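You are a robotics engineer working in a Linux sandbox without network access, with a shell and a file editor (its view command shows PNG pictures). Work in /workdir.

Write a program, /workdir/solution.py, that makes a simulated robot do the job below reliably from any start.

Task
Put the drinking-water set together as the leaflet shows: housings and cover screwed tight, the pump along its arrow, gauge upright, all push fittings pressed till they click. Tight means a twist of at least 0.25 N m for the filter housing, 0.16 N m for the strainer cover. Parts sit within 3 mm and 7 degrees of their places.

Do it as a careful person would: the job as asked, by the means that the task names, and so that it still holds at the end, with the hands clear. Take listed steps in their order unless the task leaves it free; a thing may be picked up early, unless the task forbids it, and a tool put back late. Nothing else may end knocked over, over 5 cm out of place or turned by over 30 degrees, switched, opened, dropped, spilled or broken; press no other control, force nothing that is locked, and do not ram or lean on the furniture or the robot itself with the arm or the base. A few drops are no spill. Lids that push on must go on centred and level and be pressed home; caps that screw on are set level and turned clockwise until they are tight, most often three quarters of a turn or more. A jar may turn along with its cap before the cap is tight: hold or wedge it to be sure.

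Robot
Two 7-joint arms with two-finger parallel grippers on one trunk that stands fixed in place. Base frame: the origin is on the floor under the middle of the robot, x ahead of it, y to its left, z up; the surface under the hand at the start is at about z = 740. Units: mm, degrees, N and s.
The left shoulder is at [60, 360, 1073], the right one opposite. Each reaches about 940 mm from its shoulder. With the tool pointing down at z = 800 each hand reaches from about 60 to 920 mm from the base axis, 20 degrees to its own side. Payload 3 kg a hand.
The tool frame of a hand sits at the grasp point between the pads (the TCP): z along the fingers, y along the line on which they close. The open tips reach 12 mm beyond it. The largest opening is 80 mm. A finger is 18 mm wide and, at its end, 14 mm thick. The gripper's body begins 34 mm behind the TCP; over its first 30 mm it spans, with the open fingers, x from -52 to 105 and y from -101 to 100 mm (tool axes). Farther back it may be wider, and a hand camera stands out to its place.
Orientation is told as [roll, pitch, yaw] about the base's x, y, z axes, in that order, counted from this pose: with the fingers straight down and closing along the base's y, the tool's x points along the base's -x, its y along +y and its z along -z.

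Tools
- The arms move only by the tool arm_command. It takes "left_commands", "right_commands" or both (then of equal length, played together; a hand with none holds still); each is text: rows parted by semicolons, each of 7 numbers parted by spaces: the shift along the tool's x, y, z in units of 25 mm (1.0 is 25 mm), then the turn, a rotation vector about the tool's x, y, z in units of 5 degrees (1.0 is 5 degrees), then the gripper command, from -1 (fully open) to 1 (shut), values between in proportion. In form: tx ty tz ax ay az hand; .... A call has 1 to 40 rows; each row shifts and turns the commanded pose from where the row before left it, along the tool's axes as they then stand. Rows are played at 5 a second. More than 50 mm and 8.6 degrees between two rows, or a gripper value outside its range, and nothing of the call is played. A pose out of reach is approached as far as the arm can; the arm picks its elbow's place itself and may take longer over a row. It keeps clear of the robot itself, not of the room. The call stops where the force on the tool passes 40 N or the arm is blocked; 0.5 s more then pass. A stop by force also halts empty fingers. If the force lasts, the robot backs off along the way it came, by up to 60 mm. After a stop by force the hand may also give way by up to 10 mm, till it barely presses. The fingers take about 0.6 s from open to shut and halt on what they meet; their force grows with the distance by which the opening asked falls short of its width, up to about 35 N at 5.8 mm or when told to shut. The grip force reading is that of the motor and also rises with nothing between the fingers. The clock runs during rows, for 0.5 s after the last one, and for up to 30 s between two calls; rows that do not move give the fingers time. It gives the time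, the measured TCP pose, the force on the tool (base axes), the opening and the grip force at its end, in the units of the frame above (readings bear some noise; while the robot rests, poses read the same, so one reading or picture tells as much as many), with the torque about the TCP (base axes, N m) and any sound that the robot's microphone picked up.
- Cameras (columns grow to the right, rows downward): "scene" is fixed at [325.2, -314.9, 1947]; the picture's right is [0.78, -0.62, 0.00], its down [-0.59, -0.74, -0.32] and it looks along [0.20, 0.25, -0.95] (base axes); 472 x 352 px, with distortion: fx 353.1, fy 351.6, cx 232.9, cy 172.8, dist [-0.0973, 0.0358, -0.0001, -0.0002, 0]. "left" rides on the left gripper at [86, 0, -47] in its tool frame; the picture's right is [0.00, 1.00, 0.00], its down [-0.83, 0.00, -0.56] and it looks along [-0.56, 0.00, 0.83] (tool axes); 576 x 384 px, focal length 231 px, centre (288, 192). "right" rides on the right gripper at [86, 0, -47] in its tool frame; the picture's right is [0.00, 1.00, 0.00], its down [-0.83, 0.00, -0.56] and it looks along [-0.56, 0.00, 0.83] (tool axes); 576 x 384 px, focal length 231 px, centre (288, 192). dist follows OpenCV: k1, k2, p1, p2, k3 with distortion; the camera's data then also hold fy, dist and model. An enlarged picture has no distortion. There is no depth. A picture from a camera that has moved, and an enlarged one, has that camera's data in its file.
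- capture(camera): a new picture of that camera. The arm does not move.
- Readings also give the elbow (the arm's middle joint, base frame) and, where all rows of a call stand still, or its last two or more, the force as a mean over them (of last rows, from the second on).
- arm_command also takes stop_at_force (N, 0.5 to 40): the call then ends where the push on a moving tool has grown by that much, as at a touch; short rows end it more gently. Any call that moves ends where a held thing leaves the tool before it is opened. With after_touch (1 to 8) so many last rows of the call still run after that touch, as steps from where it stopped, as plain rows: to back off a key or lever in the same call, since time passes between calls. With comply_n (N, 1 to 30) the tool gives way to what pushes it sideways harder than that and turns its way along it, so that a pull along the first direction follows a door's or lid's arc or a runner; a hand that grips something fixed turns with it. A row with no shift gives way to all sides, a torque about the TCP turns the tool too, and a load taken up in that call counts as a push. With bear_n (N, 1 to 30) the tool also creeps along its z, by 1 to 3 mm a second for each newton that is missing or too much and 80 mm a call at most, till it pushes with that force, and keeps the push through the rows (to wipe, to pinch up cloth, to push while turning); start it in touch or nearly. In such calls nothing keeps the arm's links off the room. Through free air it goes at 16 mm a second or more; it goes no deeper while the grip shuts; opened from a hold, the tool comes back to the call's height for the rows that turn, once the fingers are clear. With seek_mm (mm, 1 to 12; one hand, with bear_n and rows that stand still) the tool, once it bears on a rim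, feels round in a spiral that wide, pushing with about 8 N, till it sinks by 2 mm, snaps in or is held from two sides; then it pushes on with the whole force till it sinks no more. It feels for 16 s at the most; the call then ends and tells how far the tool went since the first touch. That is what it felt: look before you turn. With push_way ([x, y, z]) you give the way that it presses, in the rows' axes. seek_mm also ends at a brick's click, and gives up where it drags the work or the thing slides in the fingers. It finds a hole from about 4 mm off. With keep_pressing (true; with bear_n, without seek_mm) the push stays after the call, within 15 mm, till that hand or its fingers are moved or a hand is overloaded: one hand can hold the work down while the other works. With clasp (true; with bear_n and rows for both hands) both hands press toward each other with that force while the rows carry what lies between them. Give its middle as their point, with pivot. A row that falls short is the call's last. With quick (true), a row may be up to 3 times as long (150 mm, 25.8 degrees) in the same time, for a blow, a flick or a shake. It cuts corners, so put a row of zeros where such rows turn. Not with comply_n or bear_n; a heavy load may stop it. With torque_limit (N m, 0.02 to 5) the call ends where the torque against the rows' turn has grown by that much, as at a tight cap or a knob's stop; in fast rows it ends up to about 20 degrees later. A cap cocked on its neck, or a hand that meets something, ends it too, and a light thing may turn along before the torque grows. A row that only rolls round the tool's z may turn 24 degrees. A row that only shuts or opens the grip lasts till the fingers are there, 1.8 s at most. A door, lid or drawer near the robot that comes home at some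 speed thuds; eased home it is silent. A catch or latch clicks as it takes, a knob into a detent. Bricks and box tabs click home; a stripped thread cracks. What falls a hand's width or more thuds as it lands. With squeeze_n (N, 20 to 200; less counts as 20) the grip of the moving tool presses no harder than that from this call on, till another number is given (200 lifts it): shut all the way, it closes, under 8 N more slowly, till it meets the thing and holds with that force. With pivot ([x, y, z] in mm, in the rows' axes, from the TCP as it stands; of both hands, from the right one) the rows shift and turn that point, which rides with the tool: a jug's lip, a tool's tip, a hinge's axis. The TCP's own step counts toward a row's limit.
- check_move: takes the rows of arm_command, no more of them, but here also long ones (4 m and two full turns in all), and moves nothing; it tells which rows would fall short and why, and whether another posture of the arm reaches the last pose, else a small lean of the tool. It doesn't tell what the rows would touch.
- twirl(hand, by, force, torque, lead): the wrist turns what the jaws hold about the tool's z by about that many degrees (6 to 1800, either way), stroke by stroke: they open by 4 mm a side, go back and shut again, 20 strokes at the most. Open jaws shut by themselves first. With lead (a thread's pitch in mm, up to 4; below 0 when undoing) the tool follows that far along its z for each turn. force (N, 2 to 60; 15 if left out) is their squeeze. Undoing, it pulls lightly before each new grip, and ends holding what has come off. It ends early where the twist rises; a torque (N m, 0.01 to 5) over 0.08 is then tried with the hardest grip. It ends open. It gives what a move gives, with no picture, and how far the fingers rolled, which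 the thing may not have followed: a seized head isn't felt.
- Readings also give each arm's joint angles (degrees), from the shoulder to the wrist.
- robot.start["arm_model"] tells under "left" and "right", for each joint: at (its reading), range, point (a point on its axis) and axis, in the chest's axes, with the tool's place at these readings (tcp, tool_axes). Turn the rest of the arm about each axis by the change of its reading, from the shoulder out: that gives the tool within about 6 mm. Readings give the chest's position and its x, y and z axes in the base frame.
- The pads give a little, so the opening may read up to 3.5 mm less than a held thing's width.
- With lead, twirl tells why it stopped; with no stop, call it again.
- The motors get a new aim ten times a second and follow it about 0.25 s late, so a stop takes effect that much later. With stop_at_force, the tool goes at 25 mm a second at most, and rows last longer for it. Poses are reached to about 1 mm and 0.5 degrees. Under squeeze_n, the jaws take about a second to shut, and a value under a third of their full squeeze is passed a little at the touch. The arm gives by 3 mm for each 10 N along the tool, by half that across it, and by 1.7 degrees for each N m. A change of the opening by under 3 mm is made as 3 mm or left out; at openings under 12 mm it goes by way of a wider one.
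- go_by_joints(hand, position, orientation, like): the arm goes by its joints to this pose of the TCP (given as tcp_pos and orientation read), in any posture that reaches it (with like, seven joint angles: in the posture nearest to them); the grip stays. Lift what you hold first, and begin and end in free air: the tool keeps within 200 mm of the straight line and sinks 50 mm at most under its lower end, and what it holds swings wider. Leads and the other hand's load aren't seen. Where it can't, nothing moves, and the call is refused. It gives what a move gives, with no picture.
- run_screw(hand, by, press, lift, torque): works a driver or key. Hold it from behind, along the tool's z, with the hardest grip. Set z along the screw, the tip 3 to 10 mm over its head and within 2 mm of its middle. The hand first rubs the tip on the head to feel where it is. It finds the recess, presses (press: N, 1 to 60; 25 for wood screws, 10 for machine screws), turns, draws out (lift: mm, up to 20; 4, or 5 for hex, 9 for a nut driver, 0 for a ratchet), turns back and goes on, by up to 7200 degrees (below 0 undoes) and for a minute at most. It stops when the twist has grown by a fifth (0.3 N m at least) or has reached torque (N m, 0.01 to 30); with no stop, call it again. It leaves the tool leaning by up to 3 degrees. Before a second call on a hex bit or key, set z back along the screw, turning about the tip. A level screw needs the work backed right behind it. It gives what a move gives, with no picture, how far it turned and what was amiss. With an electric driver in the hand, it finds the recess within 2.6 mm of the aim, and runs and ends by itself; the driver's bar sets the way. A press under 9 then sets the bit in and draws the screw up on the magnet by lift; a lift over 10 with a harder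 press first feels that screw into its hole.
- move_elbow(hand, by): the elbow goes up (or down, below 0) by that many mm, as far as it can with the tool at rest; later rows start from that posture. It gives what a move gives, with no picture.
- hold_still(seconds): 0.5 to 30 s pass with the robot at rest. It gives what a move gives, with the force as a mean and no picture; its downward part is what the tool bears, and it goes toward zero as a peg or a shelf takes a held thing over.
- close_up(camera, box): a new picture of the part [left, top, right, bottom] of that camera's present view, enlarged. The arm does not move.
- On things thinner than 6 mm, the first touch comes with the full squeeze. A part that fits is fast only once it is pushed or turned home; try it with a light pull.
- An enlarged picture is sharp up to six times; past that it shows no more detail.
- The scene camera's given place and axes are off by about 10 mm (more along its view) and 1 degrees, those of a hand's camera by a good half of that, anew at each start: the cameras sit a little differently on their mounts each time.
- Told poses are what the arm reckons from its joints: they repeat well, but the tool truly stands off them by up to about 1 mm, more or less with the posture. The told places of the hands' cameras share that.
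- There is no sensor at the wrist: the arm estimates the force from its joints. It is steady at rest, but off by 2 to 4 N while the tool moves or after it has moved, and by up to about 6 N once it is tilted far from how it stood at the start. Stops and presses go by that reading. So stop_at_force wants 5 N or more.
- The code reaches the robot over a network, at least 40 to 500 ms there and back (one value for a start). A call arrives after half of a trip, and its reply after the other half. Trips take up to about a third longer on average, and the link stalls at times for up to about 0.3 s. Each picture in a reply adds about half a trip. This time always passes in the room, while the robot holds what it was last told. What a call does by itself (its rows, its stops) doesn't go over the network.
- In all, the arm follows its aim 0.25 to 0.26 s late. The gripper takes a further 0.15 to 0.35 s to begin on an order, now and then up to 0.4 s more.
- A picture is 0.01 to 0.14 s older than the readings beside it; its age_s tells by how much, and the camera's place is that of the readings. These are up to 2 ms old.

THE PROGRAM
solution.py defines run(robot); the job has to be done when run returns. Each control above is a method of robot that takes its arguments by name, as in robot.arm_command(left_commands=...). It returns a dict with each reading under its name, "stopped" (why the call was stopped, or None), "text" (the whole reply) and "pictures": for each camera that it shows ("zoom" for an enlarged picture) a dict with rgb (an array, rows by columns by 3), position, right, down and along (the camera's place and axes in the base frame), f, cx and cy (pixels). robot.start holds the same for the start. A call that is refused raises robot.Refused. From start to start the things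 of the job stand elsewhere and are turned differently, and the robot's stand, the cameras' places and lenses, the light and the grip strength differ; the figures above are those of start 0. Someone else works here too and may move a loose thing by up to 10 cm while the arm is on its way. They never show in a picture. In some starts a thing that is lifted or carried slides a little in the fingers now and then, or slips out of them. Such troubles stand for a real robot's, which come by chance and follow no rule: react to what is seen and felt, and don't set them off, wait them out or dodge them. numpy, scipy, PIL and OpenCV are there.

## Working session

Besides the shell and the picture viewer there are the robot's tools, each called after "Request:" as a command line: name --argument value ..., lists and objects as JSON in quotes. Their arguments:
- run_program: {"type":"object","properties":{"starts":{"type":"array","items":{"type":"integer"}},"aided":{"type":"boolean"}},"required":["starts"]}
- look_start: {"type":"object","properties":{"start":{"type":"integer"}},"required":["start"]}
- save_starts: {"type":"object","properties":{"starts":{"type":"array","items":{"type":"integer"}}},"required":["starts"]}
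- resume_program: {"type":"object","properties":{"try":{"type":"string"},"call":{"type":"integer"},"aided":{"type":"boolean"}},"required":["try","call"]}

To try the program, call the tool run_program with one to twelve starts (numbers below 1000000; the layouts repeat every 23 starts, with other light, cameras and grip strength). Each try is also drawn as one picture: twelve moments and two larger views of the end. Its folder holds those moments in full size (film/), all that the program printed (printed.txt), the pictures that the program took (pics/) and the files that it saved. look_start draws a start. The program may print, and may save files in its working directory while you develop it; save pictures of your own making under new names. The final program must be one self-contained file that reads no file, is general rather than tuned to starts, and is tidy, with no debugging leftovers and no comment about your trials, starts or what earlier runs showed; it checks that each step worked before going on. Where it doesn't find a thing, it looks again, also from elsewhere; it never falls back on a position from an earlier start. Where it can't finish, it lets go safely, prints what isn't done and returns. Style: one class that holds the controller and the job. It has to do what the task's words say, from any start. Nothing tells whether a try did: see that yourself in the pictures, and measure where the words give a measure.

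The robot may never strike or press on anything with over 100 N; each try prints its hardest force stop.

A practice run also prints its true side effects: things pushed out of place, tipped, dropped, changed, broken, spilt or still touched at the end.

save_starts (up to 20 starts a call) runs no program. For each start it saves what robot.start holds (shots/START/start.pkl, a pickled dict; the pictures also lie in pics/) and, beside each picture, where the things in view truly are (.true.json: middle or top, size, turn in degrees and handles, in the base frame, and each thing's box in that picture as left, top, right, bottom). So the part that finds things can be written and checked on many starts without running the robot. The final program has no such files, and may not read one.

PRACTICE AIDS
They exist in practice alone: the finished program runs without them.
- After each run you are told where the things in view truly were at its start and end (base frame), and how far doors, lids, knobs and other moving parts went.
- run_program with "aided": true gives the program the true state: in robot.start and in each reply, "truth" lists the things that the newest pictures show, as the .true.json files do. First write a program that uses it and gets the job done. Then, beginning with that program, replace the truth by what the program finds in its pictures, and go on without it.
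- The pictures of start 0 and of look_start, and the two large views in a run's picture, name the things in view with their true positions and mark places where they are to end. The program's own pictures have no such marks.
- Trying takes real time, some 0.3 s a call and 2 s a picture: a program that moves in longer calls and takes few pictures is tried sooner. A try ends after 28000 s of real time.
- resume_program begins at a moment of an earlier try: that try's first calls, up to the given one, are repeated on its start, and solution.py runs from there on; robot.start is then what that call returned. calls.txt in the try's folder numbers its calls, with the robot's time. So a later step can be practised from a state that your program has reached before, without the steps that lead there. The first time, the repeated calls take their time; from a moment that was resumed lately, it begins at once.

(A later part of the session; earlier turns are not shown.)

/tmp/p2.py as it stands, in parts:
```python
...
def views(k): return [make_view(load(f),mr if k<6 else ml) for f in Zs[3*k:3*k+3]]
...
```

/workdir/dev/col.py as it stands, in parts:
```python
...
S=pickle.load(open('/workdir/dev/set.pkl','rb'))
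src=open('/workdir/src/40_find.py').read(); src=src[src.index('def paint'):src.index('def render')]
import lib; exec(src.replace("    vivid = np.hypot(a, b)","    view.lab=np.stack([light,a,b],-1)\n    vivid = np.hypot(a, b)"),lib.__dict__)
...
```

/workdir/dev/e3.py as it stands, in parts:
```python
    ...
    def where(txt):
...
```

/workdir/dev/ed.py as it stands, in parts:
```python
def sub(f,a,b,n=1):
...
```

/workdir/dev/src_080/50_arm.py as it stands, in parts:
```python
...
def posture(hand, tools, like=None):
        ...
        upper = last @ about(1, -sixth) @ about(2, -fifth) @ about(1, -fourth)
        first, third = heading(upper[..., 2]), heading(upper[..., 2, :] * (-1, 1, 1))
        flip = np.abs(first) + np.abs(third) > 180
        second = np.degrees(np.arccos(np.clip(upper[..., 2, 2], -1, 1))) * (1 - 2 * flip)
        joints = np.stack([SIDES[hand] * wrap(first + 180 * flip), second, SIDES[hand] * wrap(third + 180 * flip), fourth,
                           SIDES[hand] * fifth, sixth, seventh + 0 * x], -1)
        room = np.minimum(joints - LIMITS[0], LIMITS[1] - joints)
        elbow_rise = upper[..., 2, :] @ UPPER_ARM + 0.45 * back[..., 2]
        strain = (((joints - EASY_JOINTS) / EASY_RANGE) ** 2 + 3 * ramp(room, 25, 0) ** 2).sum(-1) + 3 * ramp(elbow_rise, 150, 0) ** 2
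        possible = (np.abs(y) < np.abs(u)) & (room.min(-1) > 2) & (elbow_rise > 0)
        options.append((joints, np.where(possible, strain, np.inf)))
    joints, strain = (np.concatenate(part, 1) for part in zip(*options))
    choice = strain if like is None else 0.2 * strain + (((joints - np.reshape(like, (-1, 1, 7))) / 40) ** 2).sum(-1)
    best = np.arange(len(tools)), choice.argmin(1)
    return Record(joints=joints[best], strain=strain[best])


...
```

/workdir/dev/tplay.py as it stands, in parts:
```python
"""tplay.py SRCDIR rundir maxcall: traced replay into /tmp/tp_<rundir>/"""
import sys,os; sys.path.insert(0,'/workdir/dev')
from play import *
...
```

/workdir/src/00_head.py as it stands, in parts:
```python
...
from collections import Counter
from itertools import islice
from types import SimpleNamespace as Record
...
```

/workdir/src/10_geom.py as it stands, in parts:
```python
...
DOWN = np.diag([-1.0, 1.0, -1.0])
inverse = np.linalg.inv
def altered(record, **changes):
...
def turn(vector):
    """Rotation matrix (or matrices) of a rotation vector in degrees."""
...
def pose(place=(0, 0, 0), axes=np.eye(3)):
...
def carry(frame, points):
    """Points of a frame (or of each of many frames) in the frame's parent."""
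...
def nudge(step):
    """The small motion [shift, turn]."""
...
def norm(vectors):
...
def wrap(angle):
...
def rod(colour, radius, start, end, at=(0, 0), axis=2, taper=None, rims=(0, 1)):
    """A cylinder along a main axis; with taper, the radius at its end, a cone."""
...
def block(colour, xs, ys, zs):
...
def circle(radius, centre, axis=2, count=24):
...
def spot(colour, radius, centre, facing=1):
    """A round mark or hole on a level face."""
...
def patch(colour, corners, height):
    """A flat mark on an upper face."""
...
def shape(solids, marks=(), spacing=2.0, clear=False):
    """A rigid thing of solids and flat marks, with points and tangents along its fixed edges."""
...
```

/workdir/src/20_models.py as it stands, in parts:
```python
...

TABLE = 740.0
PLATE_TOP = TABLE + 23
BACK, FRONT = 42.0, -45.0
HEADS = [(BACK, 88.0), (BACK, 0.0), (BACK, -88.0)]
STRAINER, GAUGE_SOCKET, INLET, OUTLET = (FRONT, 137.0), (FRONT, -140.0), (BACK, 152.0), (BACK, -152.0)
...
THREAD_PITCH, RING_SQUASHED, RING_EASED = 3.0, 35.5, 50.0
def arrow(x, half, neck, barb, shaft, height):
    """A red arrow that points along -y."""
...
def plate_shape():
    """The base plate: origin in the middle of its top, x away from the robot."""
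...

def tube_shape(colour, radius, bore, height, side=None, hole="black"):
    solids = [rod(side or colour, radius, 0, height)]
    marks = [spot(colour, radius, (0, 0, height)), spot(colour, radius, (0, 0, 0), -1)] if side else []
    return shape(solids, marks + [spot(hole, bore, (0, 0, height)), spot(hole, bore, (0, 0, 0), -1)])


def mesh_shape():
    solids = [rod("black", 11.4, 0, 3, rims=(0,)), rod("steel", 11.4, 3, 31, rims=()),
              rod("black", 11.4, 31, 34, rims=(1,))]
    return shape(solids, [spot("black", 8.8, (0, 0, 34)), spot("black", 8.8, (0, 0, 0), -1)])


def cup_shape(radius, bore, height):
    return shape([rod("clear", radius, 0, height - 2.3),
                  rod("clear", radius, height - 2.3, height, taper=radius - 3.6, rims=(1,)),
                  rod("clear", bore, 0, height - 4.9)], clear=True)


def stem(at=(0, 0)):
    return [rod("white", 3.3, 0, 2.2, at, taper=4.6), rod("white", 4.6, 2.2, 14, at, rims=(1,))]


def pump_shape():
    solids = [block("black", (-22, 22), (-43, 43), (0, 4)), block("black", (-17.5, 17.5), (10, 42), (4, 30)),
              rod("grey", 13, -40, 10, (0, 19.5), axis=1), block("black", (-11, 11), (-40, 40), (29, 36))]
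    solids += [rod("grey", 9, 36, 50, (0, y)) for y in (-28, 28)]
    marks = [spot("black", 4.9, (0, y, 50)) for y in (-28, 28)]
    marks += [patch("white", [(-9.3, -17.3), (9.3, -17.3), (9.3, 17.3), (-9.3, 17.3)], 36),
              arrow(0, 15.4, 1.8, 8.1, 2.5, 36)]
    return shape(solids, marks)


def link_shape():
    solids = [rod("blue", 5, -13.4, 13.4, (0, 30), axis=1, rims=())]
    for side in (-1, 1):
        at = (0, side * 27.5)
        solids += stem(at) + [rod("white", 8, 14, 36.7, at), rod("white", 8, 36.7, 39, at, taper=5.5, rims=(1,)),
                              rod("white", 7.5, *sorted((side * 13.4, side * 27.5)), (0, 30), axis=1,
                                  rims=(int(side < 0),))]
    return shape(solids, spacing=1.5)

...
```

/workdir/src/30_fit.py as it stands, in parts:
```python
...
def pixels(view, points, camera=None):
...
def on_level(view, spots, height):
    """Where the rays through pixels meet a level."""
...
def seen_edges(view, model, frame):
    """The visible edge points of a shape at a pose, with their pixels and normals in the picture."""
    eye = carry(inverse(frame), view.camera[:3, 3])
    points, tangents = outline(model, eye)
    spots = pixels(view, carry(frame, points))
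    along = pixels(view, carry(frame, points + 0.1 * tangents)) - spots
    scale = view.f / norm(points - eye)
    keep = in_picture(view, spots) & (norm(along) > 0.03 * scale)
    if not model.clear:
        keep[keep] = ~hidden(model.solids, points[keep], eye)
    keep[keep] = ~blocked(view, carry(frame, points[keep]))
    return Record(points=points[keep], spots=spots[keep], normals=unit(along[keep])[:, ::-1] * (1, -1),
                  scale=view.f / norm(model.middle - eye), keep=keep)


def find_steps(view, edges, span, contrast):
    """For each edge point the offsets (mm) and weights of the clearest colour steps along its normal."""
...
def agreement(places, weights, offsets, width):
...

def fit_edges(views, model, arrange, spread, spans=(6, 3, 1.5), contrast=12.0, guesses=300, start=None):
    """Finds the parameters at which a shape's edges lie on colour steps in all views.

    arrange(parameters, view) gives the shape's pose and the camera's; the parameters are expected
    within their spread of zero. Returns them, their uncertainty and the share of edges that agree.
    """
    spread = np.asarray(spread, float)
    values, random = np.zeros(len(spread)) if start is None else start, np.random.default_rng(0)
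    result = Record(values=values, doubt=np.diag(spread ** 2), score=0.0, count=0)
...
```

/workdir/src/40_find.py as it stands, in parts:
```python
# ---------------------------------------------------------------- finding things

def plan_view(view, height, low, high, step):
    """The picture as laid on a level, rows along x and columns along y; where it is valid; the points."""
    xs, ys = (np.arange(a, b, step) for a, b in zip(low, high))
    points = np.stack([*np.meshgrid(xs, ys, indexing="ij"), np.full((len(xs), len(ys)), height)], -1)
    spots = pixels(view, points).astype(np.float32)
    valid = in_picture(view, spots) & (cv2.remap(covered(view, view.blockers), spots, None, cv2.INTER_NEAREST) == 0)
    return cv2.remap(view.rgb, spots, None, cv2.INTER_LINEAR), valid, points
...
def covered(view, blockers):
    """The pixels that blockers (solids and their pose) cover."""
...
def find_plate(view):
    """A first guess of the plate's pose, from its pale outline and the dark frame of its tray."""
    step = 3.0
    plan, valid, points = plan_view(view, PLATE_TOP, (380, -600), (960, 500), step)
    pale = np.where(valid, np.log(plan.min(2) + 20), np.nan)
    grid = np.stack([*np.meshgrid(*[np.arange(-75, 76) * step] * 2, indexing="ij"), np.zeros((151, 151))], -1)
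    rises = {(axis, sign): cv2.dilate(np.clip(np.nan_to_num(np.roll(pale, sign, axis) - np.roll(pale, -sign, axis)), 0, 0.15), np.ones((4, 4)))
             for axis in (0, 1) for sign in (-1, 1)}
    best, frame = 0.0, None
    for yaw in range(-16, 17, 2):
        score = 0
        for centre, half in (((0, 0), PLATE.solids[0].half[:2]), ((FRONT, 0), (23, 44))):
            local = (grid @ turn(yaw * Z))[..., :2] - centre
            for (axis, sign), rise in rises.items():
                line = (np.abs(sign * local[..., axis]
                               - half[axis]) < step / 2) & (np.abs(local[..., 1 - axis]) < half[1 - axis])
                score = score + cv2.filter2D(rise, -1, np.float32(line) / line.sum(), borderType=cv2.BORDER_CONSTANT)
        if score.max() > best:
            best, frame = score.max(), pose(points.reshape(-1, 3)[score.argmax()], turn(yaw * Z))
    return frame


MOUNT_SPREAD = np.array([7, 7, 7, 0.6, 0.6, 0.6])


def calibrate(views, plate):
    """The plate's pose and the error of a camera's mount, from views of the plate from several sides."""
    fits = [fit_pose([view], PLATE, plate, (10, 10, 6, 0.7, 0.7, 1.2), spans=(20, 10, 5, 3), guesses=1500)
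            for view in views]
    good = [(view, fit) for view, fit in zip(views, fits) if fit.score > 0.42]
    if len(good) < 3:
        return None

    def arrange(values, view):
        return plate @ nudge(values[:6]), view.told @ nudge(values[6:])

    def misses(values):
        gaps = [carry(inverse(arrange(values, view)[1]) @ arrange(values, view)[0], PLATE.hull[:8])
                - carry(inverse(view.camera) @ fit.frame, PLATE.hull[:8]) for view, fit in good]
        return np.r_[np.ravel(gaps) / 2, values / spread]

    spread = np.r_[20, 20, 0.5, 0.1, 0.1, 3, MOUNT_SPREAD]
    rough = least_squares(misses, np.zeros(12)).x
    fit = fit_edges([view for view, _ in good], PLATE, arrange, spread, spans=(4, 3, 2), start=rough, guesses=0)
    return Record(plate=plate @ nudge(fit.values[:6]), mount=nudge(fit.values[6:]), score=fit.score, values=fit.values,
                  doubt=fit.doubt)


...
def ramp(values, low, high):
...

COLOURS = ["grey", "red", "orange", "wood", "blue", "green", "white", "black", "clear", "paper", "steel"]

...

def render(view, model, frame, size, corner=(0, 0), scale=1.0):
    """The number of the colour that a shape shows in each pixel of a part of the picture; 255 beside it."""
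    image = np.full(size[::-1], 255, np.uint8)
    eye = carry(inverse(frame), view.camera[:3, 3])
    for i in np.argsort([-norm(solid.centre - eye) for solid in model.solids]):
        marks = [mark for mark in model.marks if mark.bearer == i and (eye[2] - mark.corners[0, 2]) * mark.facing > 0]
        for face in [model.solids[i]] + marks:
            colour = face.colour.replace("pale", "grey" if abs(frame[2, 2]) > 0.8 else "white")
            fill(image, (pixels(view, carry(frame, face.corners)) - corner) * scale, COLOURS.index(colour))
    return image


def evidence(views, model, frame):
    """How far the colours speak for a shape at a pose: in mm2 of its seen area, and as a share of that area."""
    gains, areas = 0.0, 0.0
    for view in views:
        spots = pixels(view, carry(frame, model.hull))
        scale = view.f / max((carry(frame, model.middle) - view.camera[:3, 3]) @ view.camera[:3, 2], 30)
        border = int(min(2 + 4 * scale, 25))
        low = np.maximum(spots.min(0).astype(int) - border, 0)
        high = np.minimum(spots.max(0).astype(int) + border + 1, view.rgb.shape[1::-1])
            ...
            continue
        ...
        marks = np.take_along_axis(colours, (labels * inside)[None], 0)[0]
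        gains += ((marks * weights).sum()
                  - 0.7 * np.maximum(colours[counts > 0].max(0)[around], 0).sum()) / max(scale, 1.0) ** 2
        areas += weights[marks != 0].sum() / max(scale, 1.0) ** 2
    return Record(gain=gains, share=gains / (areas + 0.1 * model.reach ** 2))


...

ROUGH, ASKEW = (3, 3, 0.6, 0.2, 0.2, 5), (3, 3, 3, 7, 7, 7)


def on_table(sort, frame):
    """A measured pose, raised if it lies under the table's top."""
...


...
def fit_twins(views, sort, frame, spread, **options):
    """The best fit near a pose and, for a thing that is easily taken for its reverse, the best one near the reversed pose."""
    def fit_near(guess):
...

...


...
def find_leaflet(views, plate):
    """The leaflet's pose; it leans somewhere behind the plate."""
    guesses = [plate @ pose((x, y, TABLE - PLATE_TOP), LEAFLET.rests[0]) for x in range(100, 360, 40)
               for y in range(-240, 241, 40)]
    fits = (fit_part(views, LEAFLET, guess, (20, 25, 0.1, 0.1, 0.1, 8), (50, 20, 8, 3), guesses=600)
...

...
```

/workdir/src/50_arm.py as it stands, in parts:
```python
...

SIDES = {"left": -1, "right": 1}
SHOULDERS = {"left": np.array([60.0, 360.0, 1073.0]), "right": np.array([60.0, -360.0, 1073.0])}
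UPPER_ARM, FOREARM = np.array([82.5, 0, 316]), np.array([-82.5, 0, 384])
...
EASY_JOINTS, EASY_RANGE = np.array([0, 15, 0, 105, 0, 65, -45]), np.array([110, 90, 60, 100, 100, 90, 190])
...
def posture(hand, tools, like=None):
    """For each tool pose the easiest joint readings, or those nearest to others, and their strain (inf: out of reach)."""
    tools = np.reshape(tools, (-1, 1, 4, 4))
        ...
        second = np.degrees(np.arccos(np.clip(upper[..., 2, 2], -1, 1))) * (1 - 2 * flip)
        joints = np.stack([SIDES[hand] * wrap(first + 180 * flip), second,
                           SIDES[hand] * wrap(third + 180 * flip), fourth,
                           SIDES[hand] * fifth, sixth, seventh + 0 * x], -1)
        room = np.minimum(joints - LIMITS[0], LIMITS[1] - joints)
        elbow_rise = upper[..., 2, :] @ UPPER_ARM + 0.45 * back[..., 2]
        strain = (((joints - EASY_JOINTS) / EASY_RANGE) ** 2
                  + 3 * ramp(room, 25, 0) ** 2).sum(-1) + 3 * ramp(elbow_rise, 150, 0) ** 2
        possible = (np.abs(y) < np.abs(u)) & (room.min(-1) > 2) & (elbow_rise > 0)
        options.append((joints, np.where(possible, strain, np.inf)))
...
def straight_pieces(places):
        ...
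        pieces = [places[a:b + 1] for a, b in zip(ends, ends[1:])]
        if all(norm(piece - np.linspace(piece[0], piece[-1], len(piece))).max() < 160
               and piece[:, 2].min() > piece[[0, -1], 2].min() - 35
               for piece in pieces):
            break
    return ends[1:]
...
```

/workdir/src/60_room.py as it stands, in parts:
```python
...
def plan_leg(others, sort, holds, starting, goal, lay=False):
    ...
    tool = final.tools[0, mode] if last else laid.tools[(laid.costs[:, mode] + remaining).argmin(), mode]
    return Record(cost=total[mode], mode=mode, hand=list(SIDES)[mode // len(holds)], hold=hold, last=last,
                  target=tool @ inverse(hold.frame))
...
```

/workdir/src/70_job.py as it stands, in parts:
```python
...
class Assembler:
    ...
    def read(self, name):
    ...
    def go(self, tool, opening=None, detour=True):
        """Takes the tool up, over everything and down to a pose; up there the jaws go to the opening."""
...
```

```bash
cd /workdir
cat > /tmp/e.py <<'E'
import sys; sys.path.insert(0,'/workdir/dev')
from ed import sub
s=open('/workdir/src/20_models.py').read()
head=s[:s.index('def tube_shape')]
open('/workdir/src/20_models.py','w').write(head+'''def tube_shape(colour, radius, bore, height, side=None, hole="black"):
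    solids = [rod(side or colour, radius, 0, height)]
    marks = [spot(colour, radius, (0, 0, height)), spot(colour, radius, (0, 0, 0), -1)] if side else []
    return shape(solids, marks + [spot(hole, bore, (0, 0, height)), spot(hole, bore, (0, 0, 0), -1)])


def mesh_shape():
    solids = [rod("black", 11.4, 0, 3, rims=(0,)), rod("steel", 11.4, 3, 31, rims=()),
              rod("black", 11.4, 31, 34, rims=(1,))]
    return shape(solids, [spot("black", 8.8, (0, 0, 34)), spot("black", 8.8, (0, 0, 0), -1)])


def cup_shape(radius, bore, height):
    """A clear housing or cover: origin in the middle of its mouth."""
    return shape([rod("clear", radius, 0, height - 2.3),
                  rod("clear", radius, height - 2.3, height, taper=radius - 3.6, rims=(1,)),
                  rod("clear", bore, 0, height - 4.9)], clear=True)


def stem(at=(0, 0)):
    """The part of a push fitting that goes into a socket."""
    return [rod("white", 3.3, 0, 2.2, at, taper=4.6), rod("white", 4.6, 2.2, 14, at, rims=(1,))]


def pump_shape():
    solids = [block("black", (-22, 22), (-43, 43), (0, 4)), block("black", (-17.5, 17.5), (10, 42), (4, 30)),
              rod("grey", 13, -40, 10, (0, 19.5), axis=1), block("black", (-11, 11), (-40, 40), (29, 36))]
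    solids += [rod("grey", 9, 36, 50, (0, y)) for y in (-28, 28)]
    marks = [spot("black", 4.9, (0, y, 50)) for y in (-28, 28)]
    marks += [patch("white", [(-9.3, -17.3), (9.3, -17.3), (9.3, 17.3), (-9.3, 17.3)], 36),
              arrow(0, 15.4, 1.8, 8.1, 2.5, 36)]
    return shape(solids, marks)


def link_shape():
    solids = [rod("blue", 5, -13.4, 13.4, (0, 30), axis=1, rims=())]
    for side in (-1, 1):
        at = (0, side * 27.5)
        solids += stem(at)
        solids += [rod("white", 8, 14, 36.7, at), rod("white", 8, 36.7, 39, at, taper=5.5, rims=(1,)),
                   rod("white", 7.5, *sorted((side * 13.4, side * 27.5)), (0, 30), axis=1, rims=(int(side < 0),))]
    return shape(solids, spacing=1.5)


def tail_shape(colour):
    barbs = [rod(colour, 5.5, z, z + 5, taper=4.4) for z in (32, 37, 42)]
    return shape(stem() + [rod(colour, 9, 14, 28), rod(colour, 4.4, 28, 32, rims=(0,))] + barbs, spacing=1.0)


def gauge_shape(marked):
    solids = stem() + [rod("grey", 7, 14, 22.5), rod("black", 19, 22.5, 37.5),
                       rod("black", 19, 37.5, 39, taper=17.1, rims=())]
    marks = [spot("white", 17.1, (0, 0, 39)), spot("black", 2, (0, 0, 39))]
    if marked:
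        marks += [patch("blue", [(-15.2, -4.8), (-10.2, -4.8), (-10.2, 4.8), (-15.2, 4.8)], 39),
                  patch("black", [(0.4, 0.4), (-0.4, -0.4), (-11.2, 10.6), (-10.6, 11.2)], 39)]
    return shape(solids, marks, 1.2)


def finger_solids(opening, margin=0.0):
    """The two fingers in the tool's frame."""
    pieces = ((9, 0, 14, -8, 12), (10, 2, 21, -22, -8), (11, 7, 27, -36, -22))
    return [block("hand", (-width - margin, width + margin),
                  sorted((side * (opening / 2 + inner - margin), side * (opening / 2 + outer + margin))),
                  (back - margin, front + margin))
            for side in (-1, 1) for width, inner, outer, back, front in pieces]


def grasps(width, opening, ways, offset=0.0, turns=(0,), roll=0, cost=0.0, at=(0, 0, 0), soft=False):
    """Tool poses in a part's frame. ways: leans from the part's axis, each with the TCP's height on that axis.

    From leans of 35 degrees on, the TCP stands off the axis, so that the fingertips clear the table when the part lies.
    Each also tells how far the jaws are shut, how far their reading may then be off the width, and where they let go.
    """
    frames = [pose(at, turn(spin * Z))
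              @ pose((-offset * (lean > 35), 0, height), turn(-lean * Y) @ DOWN @ turn((flip + roll) * Z))
              for lean, height in ways for spin in turns for flip in (0, 180)]
    shut, leeway, slack = (RING_SQUASHED, 20.0, 30) if soft else (0.0, 4.5, 10)
    return [Record(frame=frame, width=width, opening=opening, shut=shut, leeway=leeway,
                   release=min(width + slack, opening), cost=cost) for frame in frames]


def kind(name, model, rests, spins=1, level=TABLE, solids=None, holds=(), lays=1, squeeze=200, presses=(), twin=None):
    """A sort of thing.

    rests: the ways it can lie, the usual one first; lays: how many of them it may be put down in;
    spins: how often it repeats about its z; level: what it is expected on; holds: its grasps;
    presses: the points by which it is pressed home; twin: an axis about which it looks much the same after half a turn.
    Its record also tells, as plain, the share of its edges that has to show for it to count as seen.
    """
    twin = None if twin is None else pose(model.middle, turn(180 * twin)) @ pose(-model.middle)
    return Record(name=name, shape=model, rests=rests, spins=spins, level=level, solids=solids or model.solids,
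                  holds=holds, lays=lays, squeeze=squeeze, presses=presses, twin=twin,
                  plain=0.22 if model.clear else 0.3)


PLATE = plate_shape()
UPRIGHT, LYING, OVERTURNED = np.eye(3), turn(90 * Y), turn(180 * Y)
ROUND = 24

BASE = kind("base plate", PLATE, [UPRIGHT],
            solids=PLATE.solids + [block("white", (-12.5, 12.5), (-201.5, 201.5), (-23, -20))]
            + [rod("grey", 5, -20, -17, (0, y)) for y in (-190.5, 190.5)])
LEAFLET = kind("leaflet", shape([block("paper", (0, 1), (-211, 211), (0, 302))], spacing=6), [turn(30 * Y)],
               solids=[block("paper", (-2, 150), (-216, 216), (-2, 306))])
BOARD = kind("board", shape([block("wood", (-48.5, 48.5), (-101.5, 101.5), (0, 17))], spacing=4), [UPRIGHT], 2)
RACK = kind("rack", shape([block("wood", (-123, 123), ys, (0, 8)) for ys in ((-15, -9), (9, 15))], spacing=4),
            [UPRIGHT], 2, solids=[block("wood", (-123, 123), (-15, 15), (0, 8))])

RING = kind("seal ring", tube_shape("red", 29, 22.8, 5, hole="grey"), [UPRIGHT], ROUND, TABLE + 8,
            holds=grasps(42, 72, [(0, 6.2)], soft=True)
            + grasps(42, 72, [(15, 8), (30, 9), (44, 9)], cost=1.5, soft=True)
            + grasps(42, 72, [(0, 13.6), (15, 15.5)], cost=7, soft=True)
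            + grasps(42, 63, [(0, 10), (0, 14.2), (15, 16.1), (30, 17.1)], cost=12, soft=True))
RING_WALL = Record(solids=[rod("red", 3.1, 0, 5, at[:2]) for at in circle(25.9, (0, 0, 0), count=40)])
CARTRIDGES = [kind(colour + " cartridge", tube_shape(colour, 17, 5.56, 70, side), [UPRIGHT, LYING], ROUND,
                   lays=2, squeeze=20,
                   holds=grasps(34, 54, [(0, 55), (15, 55), (30, 55), (45, 54), (58, 52), (90, 35)])
                   + grasps(34, 43, [(0, 60), (20, 62), (45, 60), (90, 35), (125, 16)], 4, cost=2))
              for colour, side in (("white", "pale"), ("black", None), ("orange", None))]
HOUSING = kind("filter housing", cup_shape(27.5, 23, 105), [LYING, UPRIGHT, OVERTURNED], ROUND, lays=2, twin=X,
               holds=grasps(55, 78, [(0, 88), (20, 88), (42, 86), (55, 84), (90, 52)])
               + grasps(55, 66, [(42, 86), (65, 80), (90, 52), (90, 25), (90, 80), (115, 25), (138, 19)], 6, cost=2))
MESH = kind("strainer mesh", mesh_shape(), [UPRIGHT, LYING], ROUND, lays=2, squeeze=20,
            holds=grasps(23, 44, [(0, 27), (15, 28), (30, 29), (45, 26), (90, 17)], 5.5)
            + grasps(23, 31, [(0, 36), (20, 37), (45, 31), (90, 17), (130, 10)], 5.5, cost=2))
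COVER = kind("strainer cover", cup_shape(20, 15, 56), [LYING, UPRIGHT, OVERTURNED], ROUND, lays=2, twin=X,
             holds=grasps(40, 62, [(0, 46), (20, 44), (42, 42), (55, 40), (90, 28)])
             + grasps(40, 50, [(42, 42), (65, 36), (90, 28), (115, 20), (138, 14)], 6, cost=2)
             + grasps(56, 70, [(90, 28)], 13, roll=90, cost=3))
PUMP = kind("pump", pump_shape(), [UPRIGHT, turn(99 * Y), turn(-99 * Y)], presses=[(0, 0, 36)], twin=Z,
            holds=grasps(74, 80, [(0, 49.5)]) + grasps(74, 80, [(15, 51), (30, 52), (48, 52)], 7, (0, 180), cost=0.5)
            + grasps(22, 48, [(0, 42), (15, 43), (30, 44)], turns=(90, -90), cost=2)
            + grasps(18, 40, [(48, 52)], 6, range(0, 181, 30), cost=5, at=(0, -28, 0))
            + grasps(18, 40, [(48, 52)], 6, range(180, 361, 30), cost=5, at=(0, 28, 0)))
LINK = kind("link pipe", link_shape(), [LYING, UPRIGHT, OVERTURNED], 2,
            presses=[(0, 0, 35), (0, 27.5, 39), (0, -27.5, 39)],
            holds=grasps(71, 80, [(0, 30), (40, 28), (48, 28), (56, 28), (72, 27), (108, 24), (130, 23)], 9)
            + grasps(71, 80, [(90, 26)], 6)
            + grasps(12, 28, [(90, 30)], 6, roll=90, cost=2)
            + grasps(12, 28, [(90, 30)], 10, turns=(-35, -18, 18, 35), roll=90, cost=3))
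TAILS = [kind(colour + " hose tail", tail_shape(colour), [LYING, UPRIGHT, OVERTURNED], ROUND, presses=[(0, 0, 47)],
              holds=grasps(18, 40, [(0, 30), (40, 25), (48, 25), (56, 25), (72, 23), (108, 20), (130, 19)], 8)
              + grasps(18, 40, [(90, 21)], 5)
              + grasps(18, 26, [(45, 25), (90, 21), (130, 19)], 8, cost=2)
              + grasps(47, 60, [(90, 23.5)], 9, roll=90, cost=3))
         for colour in ("blue", "green")]
GAUGE = kind("gauge", gauge_shape(True), [UPRIGHT, OVERTURNED, turn(55 * Y), LYING], presses=[(0, 0, 39)],
             holds=grasps(38, 58, [(0, 33)], turns=range(0, 180, 15))
             + grasps(38, 58, [(18, 34), (34, 35), (50, 35)], turns=range(0, 360, 20), cost=0.3))
# A gauge that has fallen over is stood in its socket whichever way its label faces, and taken again from there.
FALLEN_GAUGE = kind("gauge", gauge_shape(False), GAUGE.rests[::-1], ROUND, lays=2,
                    holds=grasps(38, 58, [(0, 33), (18, 34), (34, 35), (50, 35)], 3)
                    + grasps(38, 50, [(40, 35), (55, 33), (72, 31), (90, 30)], 3, cost=2)
                    + grasps(38, 50, [(115, 22), (130, 21), (145, 21)], 3, cost=2))


def fitting(sort, at, seat, entry, finish=None, torque=0.0, release=None):
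    """A step of the leaflet; finish names how the part is made fast.

    Heights of the part's foot over the plate: at home (seat), at first contact (entry), where it is let go (release)
    and where it then comes to rest (landing).
    """
    release = seat if release is None else release
    return Record(sort=sort, at=at, seat=seat, entry=entry, finish=finish, torque=torque, release=release,
                  landing={"screw": release, "press": release - 1}.get(finish, seat),
                  turns=360 * (release - seat) / THREAD_PITCH)


STEPS = [altered(step, number=number) for number, step in enumerate([
    *(fitting(RING, HEADS[i], 0, 39, "tuck", release=16) for i in (2, 0, 1)),
    *(fitting(sort, at, 21, 39) for sort, at in zip(CARTRIDGES, HEADS)),
    *(fitting(HOUSING, at, 6, 91, "screw", torque=0.5, release=15) for at in HEADS),
    fitting(MESH, STRAINER, 15, 27),
    fitting(COVER, STRAINER, 1, 49, "screw", torque=0.35, release=10),
    fitting(PUMP, (FRONT, 0), 1, 8, "press", release=2),
    *(fitting(LINK, (FRONT, y), 37, 52, "press", release=41) for y in (55.5, -55.5)),
    *(fitting(sort, at, 6, 20, "press", release=10) for sort, at in zip(TAILS, (INLET, OUTLET))),
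    fitting(GAUGE, GAUGE_SOCKET, 6, 20, "press", release=10),
])]


def last_step(sort):
    return [step for step in STEPS if step.sort.name == sort.name][-1]


def middle_of(thing):
    return carry(thing.frame, thing.sort.shape.middle)


def hull_of(thing):
    return carry(thing.frame, thing.sort.shape.hull)


def blockers_of(things):
    return [(thing.sort.solids, thing.frame) for thing in things]


''')
sub('20','''TABLE = 740.0
PLATE_TOP = TABLE + 23
BACK''','''TABLE = 740.0
PLATE_TOP = TABLE + 23
# Places on the base plate, in its own frame.
BACK''')
# ---- 30
sub('30',"scale=view.f / norm(model.middle - eye), keep=keep)","scale=view.f / norm(model.middle - eye))")
s=open('/workdir/src/30_fit.py').read()
open('/workdir/src/30_fit.py','w').write(s[:s.index('def fit_edges')]+'''def linearised(view, model, arrange, values, spread, span, contrast):
    """For the seen edge points: how the parameters move them, their colour steps, and half a pixel in mm."""
    frame, camera = arrange(values, view)
    edges = seen_edges(altered(view, camera=camera), model, frame)
    if len(edges.points) < 4:
        return None
    rates = []
    for step in np.diag(spread):
        frame, camera = arrange(values + 1e-3 * step, view)
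        moved = pixels(view, carry(frame, edges.points), camera) - edges.spots
        rates.append((moved * edges.normals).sum(1) / edges.scale * 1e3)
    return np.array(rates).T, *find_steps(view, edges, span, contrast), np.full(len(edges.points), 0.5 / edges.scale)


def fit_edges(views, model, arrange, spread, spans=(6, 3, 1.5), contrast=12.0, guesses=300, start=None):
    """Finds the parameters at which a shape's edges lie on colour steps in all views.

    arrange(parameters, view) gives the shape's pose and the camera's; the parameters are expected
    within their spread of zero. Returns them and the share of edges that agree.
    """
    spread, random = np.asarray(spread, float), np.random.default_rng(0)
    values, score = np.zeros(len(spread)) if start is None else start, 0.0
    for stage, span in enumerate(spans):
        seen = list(filter(None, (linearised(view, model, arrange, values, spread, span, contrast) for view in views)))
        if not seen:
            break
        rates, places, weights, floor = (np.concatenate(parts) for parts in zip(*seen))
        so_far, change = values / spread, np.zeros(len(spread))
        if stage == 0 and guesses:
            samples = random.normal(size=(guesses, len(spread))) * random.uniform(0, 1.3, (guesses, 1))
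            some = slice(None, None, max(1, len(rates) // 400))
            marks = agreement(places[some], weights[some], samples @ rates[some].T, span / 5).max(2).mean(1)
            change = samples[np.argmax(marks - 0.004 * (samples ** 2).sum(1))]
        for width in np.geomspace(span / 4, span / 8, 8):
            width = np.hypot(width, floor)
            likely = agreement(places, weights, rates @ change, width[:, None])
            share = likely / (likely.sum(1, keepdims=True) + 0.25)
            trust = 0.15 / width ** 2
            matrix = rates.T @ (rates * (trust * share.sum(1))[:, None]) + np.eye(len(spread))
            change = np.linalg.solve(matrix, rates.T @ (trust * (share * places).sum(1)) - so_far)
        values = values + change * spread
        score = agreement(places, weights, rates @ change, np.hypot(0.3, floor)[:, None]).max(1).mean()
    return Record(values=values, score=score)


def fit_pose(views, model, frame, spread, axes=None, pivot=None, **options):
    """Fits a shape's pose near a guess; spread is for shifts and turns along the axes, about the pivot."""
    centre = pose(carry(frame, model.middle) if pivot is None else pivot, np.eye(3) if axes is None else axes)
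    local = inverse(centre) @ frame

    def arrange(values, view):
        return centre @ nudge(values) @ local, view.camera

    fit = fit_edges(views, model, arrange, np.maximum(spread, 1e-3), **options)
    return altered(fit, frame=centre @ nudge(fit.values) @ local)


''')
# ---- 40
sub('40','''    rises = {(axis, sign): cv2.dilate(np.clip(np.nan_to_num(np.roll(pale, sign, axis) - np.roll(pale, -sign, axis)), 0, 0.15), np.ones((4, 4)))
             for axis in (0, 1) for sign in (-1, 1)}
    best, frame = 0.0, None
''','''    rises, best, frame = {}, 0.0, None
    for axis, sign in product((0, 1), (-1, 1)):
        change = np.nan_to_num(np.roll(pale, sign, axis) - np.roll(pale, -sign, axis))
        rises[axis, sign] = cv2.dilate(np.clip(change, 0, 0.15), np.ones((4, 4)))
''')
sub('00','import islice','import islice, product')
sub('40','''                line = (np.abs(sign * local[..., axis]
                               - half[axis]) < step / 2) & (np.abs(local[..., 1 - axis]) < half[1 - axis])
''','''                line = np.abs(sign * local[..., axis] - half[axis]) < step / 2
                line &= np.abs(local[..., 1 - axis]) < half[1 - axis]
''')
sub('40','''MOUNT_SPREAD = np.array([7, 7, 7, 0.6, 0.6, 0.6])

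''','''def fit_plate(view, guess):
    """The plate's pose near a rough guess; None if it doesn't show there."""
    fit = fit_pose([view], PLATE, guess, (10, 10, 6, 0.7, 0.7, 1.2), spans=(20, 10, 5, 3), guesses=1500)
    return fit if fit.score > 0.42 else None

''')
sub('40','''    fits = [fit_pose([view], PLATE, plate, (10, 10, 6, 0.7, 0.7, 1.2), spans=(20, 10, 5, 3), guesses=1500)
            for view in views]
    good = [(view, fit) for view, fit in zip(views, fits) if fit.score > 0.42]
''','''    good = [(view, fit) for view in views if (fit := fit_plate(view, plate))]
''')
sub('40',''', score=fit.score, values=fit.values,
                  doubt=fit.doubt)''',')')
sub('40','''# ---------------------------------------------------------------- finding things

''','''# ---------------------------------------------------------------- finding things

# How far a pose may be off its guess, as shifts and turns: of a camera's mount, a resting thing and a leaning one.
MOUNT_SPREAD, ROUGH, ASKEW = (7, 7, 7, 0.6, 0.6, 0.6), (3, 3, 0.6, 0.2, 0.2, 5), (3, 3, 3, 7, 7, 7)
COLOURS = ["grey", "red", "orange", "wood", "blue", "green", "white", "black", "clear", "paper", "steel"]


''')
sub('40','''ROUGH, ASKEW = (3, 3, 0.6, 0.2, 0.2, 5), (3, 3, 3, 7, 7, 7)


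def on_table''','def on_table')
s=open('/workdir/src/40_find.py').read()
a=s.rindex('COLOURS = ['); b=s.index('def render')
s=s[:a]+'''def blur(image, width):
    return cv2.GaussianBlur(image, (0, 0), width)


def table_tones(tones, bare, grid):
    """The tones that the bare table would show at each pixel of a coarse grid, under its uneven light."""
    u, v = np.moveaxis(grid / grid[-1, -1] * 2 - 1, -1, 0)
    terms = np.stack([u ** i * v ** j for i in range(5) for j in range(5 - i)], -1)
    table = usual = np.median(tones[bare] if bare.sum() > 20 else tones.reshape(-1, 3), 0)
    for leeway in (3, 2, 1.5, 1, 1, 1, 1):
        weight = (bare * np.exp(-(((tones - table) / (0.2, 0.03, 0.04) / leeway) ** 2).sum(-1)))[..., None]
        weighted = (terms * weight).reshape(-1, terms.shape[-1]).T
        matrix = weighted @ terms.reshape(weighted.T.shape) + 0.1 * np.eye(len(weighted))
        smooth = usual + terms @ np.linalg.solve(matrix, weighted @ (tones - usual).reshape(-1, 3))
        table = smooth + blur((tones - smooth) * weight, 6) / (blur(weight, 6)[..., None] + 0.02)
    return table


def colour_shares(tones, fixtures, plate):
    """For each colour, how much each pixel is of it (0 to 1), from its lightness, redness and blueness."""
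    light, a, b = np.moveaxis(tones, -1, 0)
    vivid, red = np.hypot(a, b), ramp(a + 3 * b, -0.1, 0.15) * ramp(a, 0.3, 0.55)
    streaks = blur(np.abs(light - blur(light, 2)), 2)
    teal = blur(np.clip(-a - 0.25 * np.maximum(b, 0), -0.02, 0.08), 1.5)
    teal += np.clip(streaks - 1.3 * np.percentile(streaks, 30), 0, 0.012) * ramp(teal, -0.002, 0.006)
    relief = light - fixtures * np.median(np.append(light[plate], 0))
    unlike = ramp(np.abs(relief) + 1.5 * vivid + 3 * streaks, 0.2, 0.45)
    bright = np.where(fixtures, 0.5 + 0.5 * unlike * ramp(relief, -0.05, 0.1), ramp(light, 0.05, 0.28))
    return dict(grey=np.full_like(a, 0.5),
                red=red,
                orange=ramp(a, 0.2, 0.42) * ramp(-b, 0.15, 0.35) * (1 - red),
                wood=ramp(a, 0.09, 0.17) * ramp(-b, 0.15, 0.25) * (1 - red),
                blue=ramp(b - a, 0.3, 0.55) * ramp(-a, 0.05, 0.2) * ramp(b, 0.1, 0.25),
                green=ramp(-a, 0.12, 0.25) * ramp(-b, 0.12, 0.25),
                white=bright * ramp(vivid, 0.2, 0.12),
                black=ramp(-np.minimum(light, relief + 0.15), 0.25, 0.5) * ramp(vivid, 0.55, 0.35),
                clear=ramp(teal, 0.008, 0.03) * ramp(np.abs(light), 0.6, 0.4) * ramp(vivid, 0.35, 0.25),
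                paper=ramp(a - b, 0.04, 0.1) * ramp(vivid, 0.35, 0.25),
                steel=unlike * ramp(a - b, 0.3, 0.15))


def paint(view, bench):
    """Gives a view, for each pixel, how much it is of each colour (-1 to 1), judged against the bare table.

    The view's blockers are the fingers, then the plate, then the other fixtures.
    """
    logs = np.log(blur(view.rgb, 0.8) + 8)
    tones = np.stack([logs.mean(2), logs[..., 0] - logs[..., 1], logs[..., 2] - logs[..., 1]], -1)
    small, size = cv2.resize(tones, None, fx=0.125, fy=0.125, interpolation=cv2.INTER_NEAREST), tones.shape[1::-1]
    grid = np.stack(np.meshgrid(*(np.arange(n) * 8 for n in small.shape[1::-1])), -1)
    ground = on_level(view, grid, TABLE)[..., :2]
    over = np.uint8(np.all((ground > bench[0]) & (ground < bench[1]), -1))
    fingers, plate, fixtures = (covered(view, view.blockers[part]) > 0 for part in np.s_[:1, 1:2, 1:])
    view.free = (cv2.resize(over, size, interpolation=cv2.INTER_NEAREST) > 0) & ~fingers
    table = cv2.resize(table_tones(small, (view.free & ~fixtures)[::8, ::8], grid), size)
    shares = colour_shares(tones - table, fixtures, plate)
    view.colours, view.known = np.float32(np.stack([shares[colour] for colour in COLOURS]) * 2 - 1), []


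'''+s[b:]
open('/workdir/src/40_find.py','w').write(s)
sub('40','''        gains += ((marks * weights).sum()
                  - 0.7 * np.maximum(colours[counts > 0].max(0)[around], 0).sum()) / max(scale, 1.0) ** 2
''','''        spill = np.maximum(colours[counts > 0].max(0)[around], 0).sum()
        gains += ((marks * weights).sum() - 0.7 * spill) / max(scale, 1.0) ** 2
''')
sub('40','''"""The best fit near a pose and, for a thing that is easily taken for its reverse, the best one near the reversed pose."""''','''"""The best fit near a pose and, for a thing that is easily taken for its reverse, the best reversed one."""''')
sub('40','''    guesses = [plate @ pose((x, y, TABLE - PLATE_TOP), LEAFLET.rests[0]) for x in range(100, 360, 40)
               for y in range(-240, 241, 40)]''','''    guesses = [plate @ pose((x, y, TABLE - PLATE_TOP), LEAFLET.rests[0])
               for x in range(100, 360, 40) for y in range(-240, 241, 40)]''')
# ---- 50
sub('50','''"""For each tool pose the easiest joint readings, or those nearest to others, and their strain (inf: out of reach)."""''','''"""For each tool pose the easiest joint readings, or those most like others, and their strain (inf: no reach)."""''')
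sub('50','''        joints = np.stack([SIDES[hand] * wrap(first + 180 * flip), second,
                           SIDES[hand] * wrap(third + 180 * flip), fourth,
                           SIDES[hand] * fifth, sixth, seventh + 0 * x], -1)
''','''        first, third = (SIDES[hand] * wrap(angle + 180 * flip) for angle in (first, third))
        joints = np.stack([first, second, third, fourth, SIDES[hand] * fifth, sixth, seventh + 0 * x], -1)
''')
sub('50','''        strain = (((joints - EASY_JOINTS) / EASY_RANGE) ** 2
                  + 3 * ramp(room, 25, 0) ** 2).sum(-1) + 3 * ramp(elbow_rise, 150, 0) ** 2
''','''        strain = (((joints - EASY_JOINTS) / EASY_RANGE) ** 2 + 3 * ramp(room, 25, 0) ** 2).sum(-1)
        strain += 3 * ramp(elbow_rise, 150, 0) ** 2
''')
sub('50','''        if all(norm(piece - np.linspace(piece[0], piece[-1], len(piece))).max() < 160
               and piece[:, 2].min() > piece[[0, -1], 2].min() - 35
               for piece in pieces):
''','''        bulge = max(norm(piece - np.linspace(piece[0], piece[-1], len(piece))).max() for piece in pieces)
        sag = max(piece[[0, -1], 2].min() - piece[:, 2].min() for piece in pieces)
        if bulge < 160 and sag < 35:
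''')
sub('50','''SIDES = {"left": -1, "right": 1}
''','''HANDS, SIDES = ["left", "right"], {"left": -1, "right": 1}
''')
E
python3 /tmp/e.py; sed -i 's/list(SIDES)/HANDS/g' src/60_room.py src/70_job.py; awk 'length>120 {print FILENAME": "FNR}' src/[0-5]*.py; sed -n 1,72p src/60_room.py
```

```text
# ---------------------------------------------------------------- room for the hand

MAP_CORNER, MAP_CELL, MAP_SIZE = np.array([100.0, -900.0]), 2.0, (600, 900)
MARGINS, MARGIN_COSTS = (2, 4, 8, 16), (np.inf, 2.0, 1.0, 0.3)
LEG_COST, EDGE_COST, LIFT = 5.0, 1.5, 110.0


def height_maps(things, floor=TABLE, filled=None):
    """The heights of the things' tops, for each margin once, raised and widened by it.

    Posts and sockets that go into or round the thing filled are left out.
    """
    heights = np.zeros(MAP_SIZE, np.float32)
    for thing in things:
        back = inverse(thing.frame)
        for solid in thing.sort.solids:
            corners = carry(thing.frame, solid.corners)
            top = np.append(corners.mean(0)[:2], corners[:, 2].max())
            if filled and distance_to(filled.sort.solids, carry(inverse(filled.frame), top)) < 0:
                continue
            low, high = np.clip((np.array([corners.min(0), corners.max(0)])[:, :2] - MAP_CORNER) // MAP_CELL
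                                + [[0], [2]], 0, MAP_SIZE).astype(int)
            window = heights[low[0]:high[0], low[1]:high[1]]
            cells = MAP_CORNER + MAP_CELL * (low + np.moveaxis(np.indices(window.shape), 0, -1))
            enter, leave = crossing(solid, carry(back, np.insert(cells, 2, top[2], axis=2)), -back[:3, 2])
            window[:] = np.maximum(window, (top[2] - enter) * (enter < leave))
    discs = [cv2.getStructuringElement(cv2.MORPH_ELLIPSE, (int(2 * margin / MAP_CELL) + 1,) * 2) for margin in MARGINS]
    return [np.maximum(cv2.dilate(heights, disc) + margin / 2, floor) for disc, margin in zip(discs, MARGINS)]


def headroom(maps, points):
    """For each map and each set of points, how far the set stays over the map."""
    cells = np.clip(np.rint((points[..., :2] - MAP_CORNER) / MAP_CELL), 0, np.array(MAP_SIZE) - 1).astype(np.int32)
    index = cells[..., 0] * MAP_SIZE[1] + cells[..., 1]
    return np.array([(points[..., 2] - heights.ravel()[index]).min(-1) for heights in maps])


def band(profile, low, high, spacing, axis=1):
    """Points on the skin of a profile that is drawn out along a main axis."""
    corners = np.array(profile, float)
    rim = np.vstack([np.linspace(a, b, int(np.ceil(norm(b - a) / spacing)), endpoint=False)
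                     for a, b in zip(corners, np.roll(corners, 1, 0))])
    return np.vstack([np.insert(rim, axis, at, axis=1)
                      for at in np.linspace(low, high, int(np.ceil((high - low) / spacing)) + 1)])


FINGER = np.vstack([band([(x, z) for x, _, z in solid.corners[[0, 1, 5, 4]]], *solid.corners[[0, 2], 1], 7)
                    for solid in finger_solids(0)[3:]])
PALM = np.vstack([band([(-20, -34), (20, -34), (20, -55), (-20, -55)], -102, 102, 11),
                  band([(-22, -70), (22, -70), (25, -118), (-25, -118)], -102, 102, 17),
                  band([(46, 12), (23, 104), (-23, 104), (-46, 12), (-43, -20), (-24, -41), (0, -47), (24, -41), (43, -20)], -160, -104, 14, axis=2),
                  band([(-52, -45), (-20, -45), (-20, -85), (-52, -85)], -17, 17, 12),
                  band([(100, -52), (112, -71), (93, -85), (20, -102), (20, -90), (76, -66)], -17, 17, 12),
                  *(circle(49, (0, 0, z), count=12) for z in (-180, -205, -230, -260, -290))])
BOWL = np.vstack([circle(np.cos(dip), (0, 0, -np.sin(dip)), count=count)
                  for dip, count in ((0, 12), (0.7, 10), (1.3, 4))])


def hand_points(tools, *openings):
    """Points on the hand at tool poses, with the fingers at each of the openings."""
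    fingers = [carry(tools, FINGER * (1, side, 1)) + side * np.reshape(opening, (-1, 1, 1)) / 2 * tools[:, None, :3, 1]
               for opening in openings for side in (-1, 1)]
    return np.concatenate([carry(tools, PALM)] + fingers, 1)


def wrist_points(arm):
    """Points on the lower side of the wrist and the forearm."""
    forearm = arm.elbow - arm.wrist
    return np.concatenate([(arm.wrist + share * forearm)[:, None] + radius * BOWL for share, radius in ((0, 85), (0.3, 75), (0.6, 75))], 1)


def backed_off(tools, distance=35.0):
```

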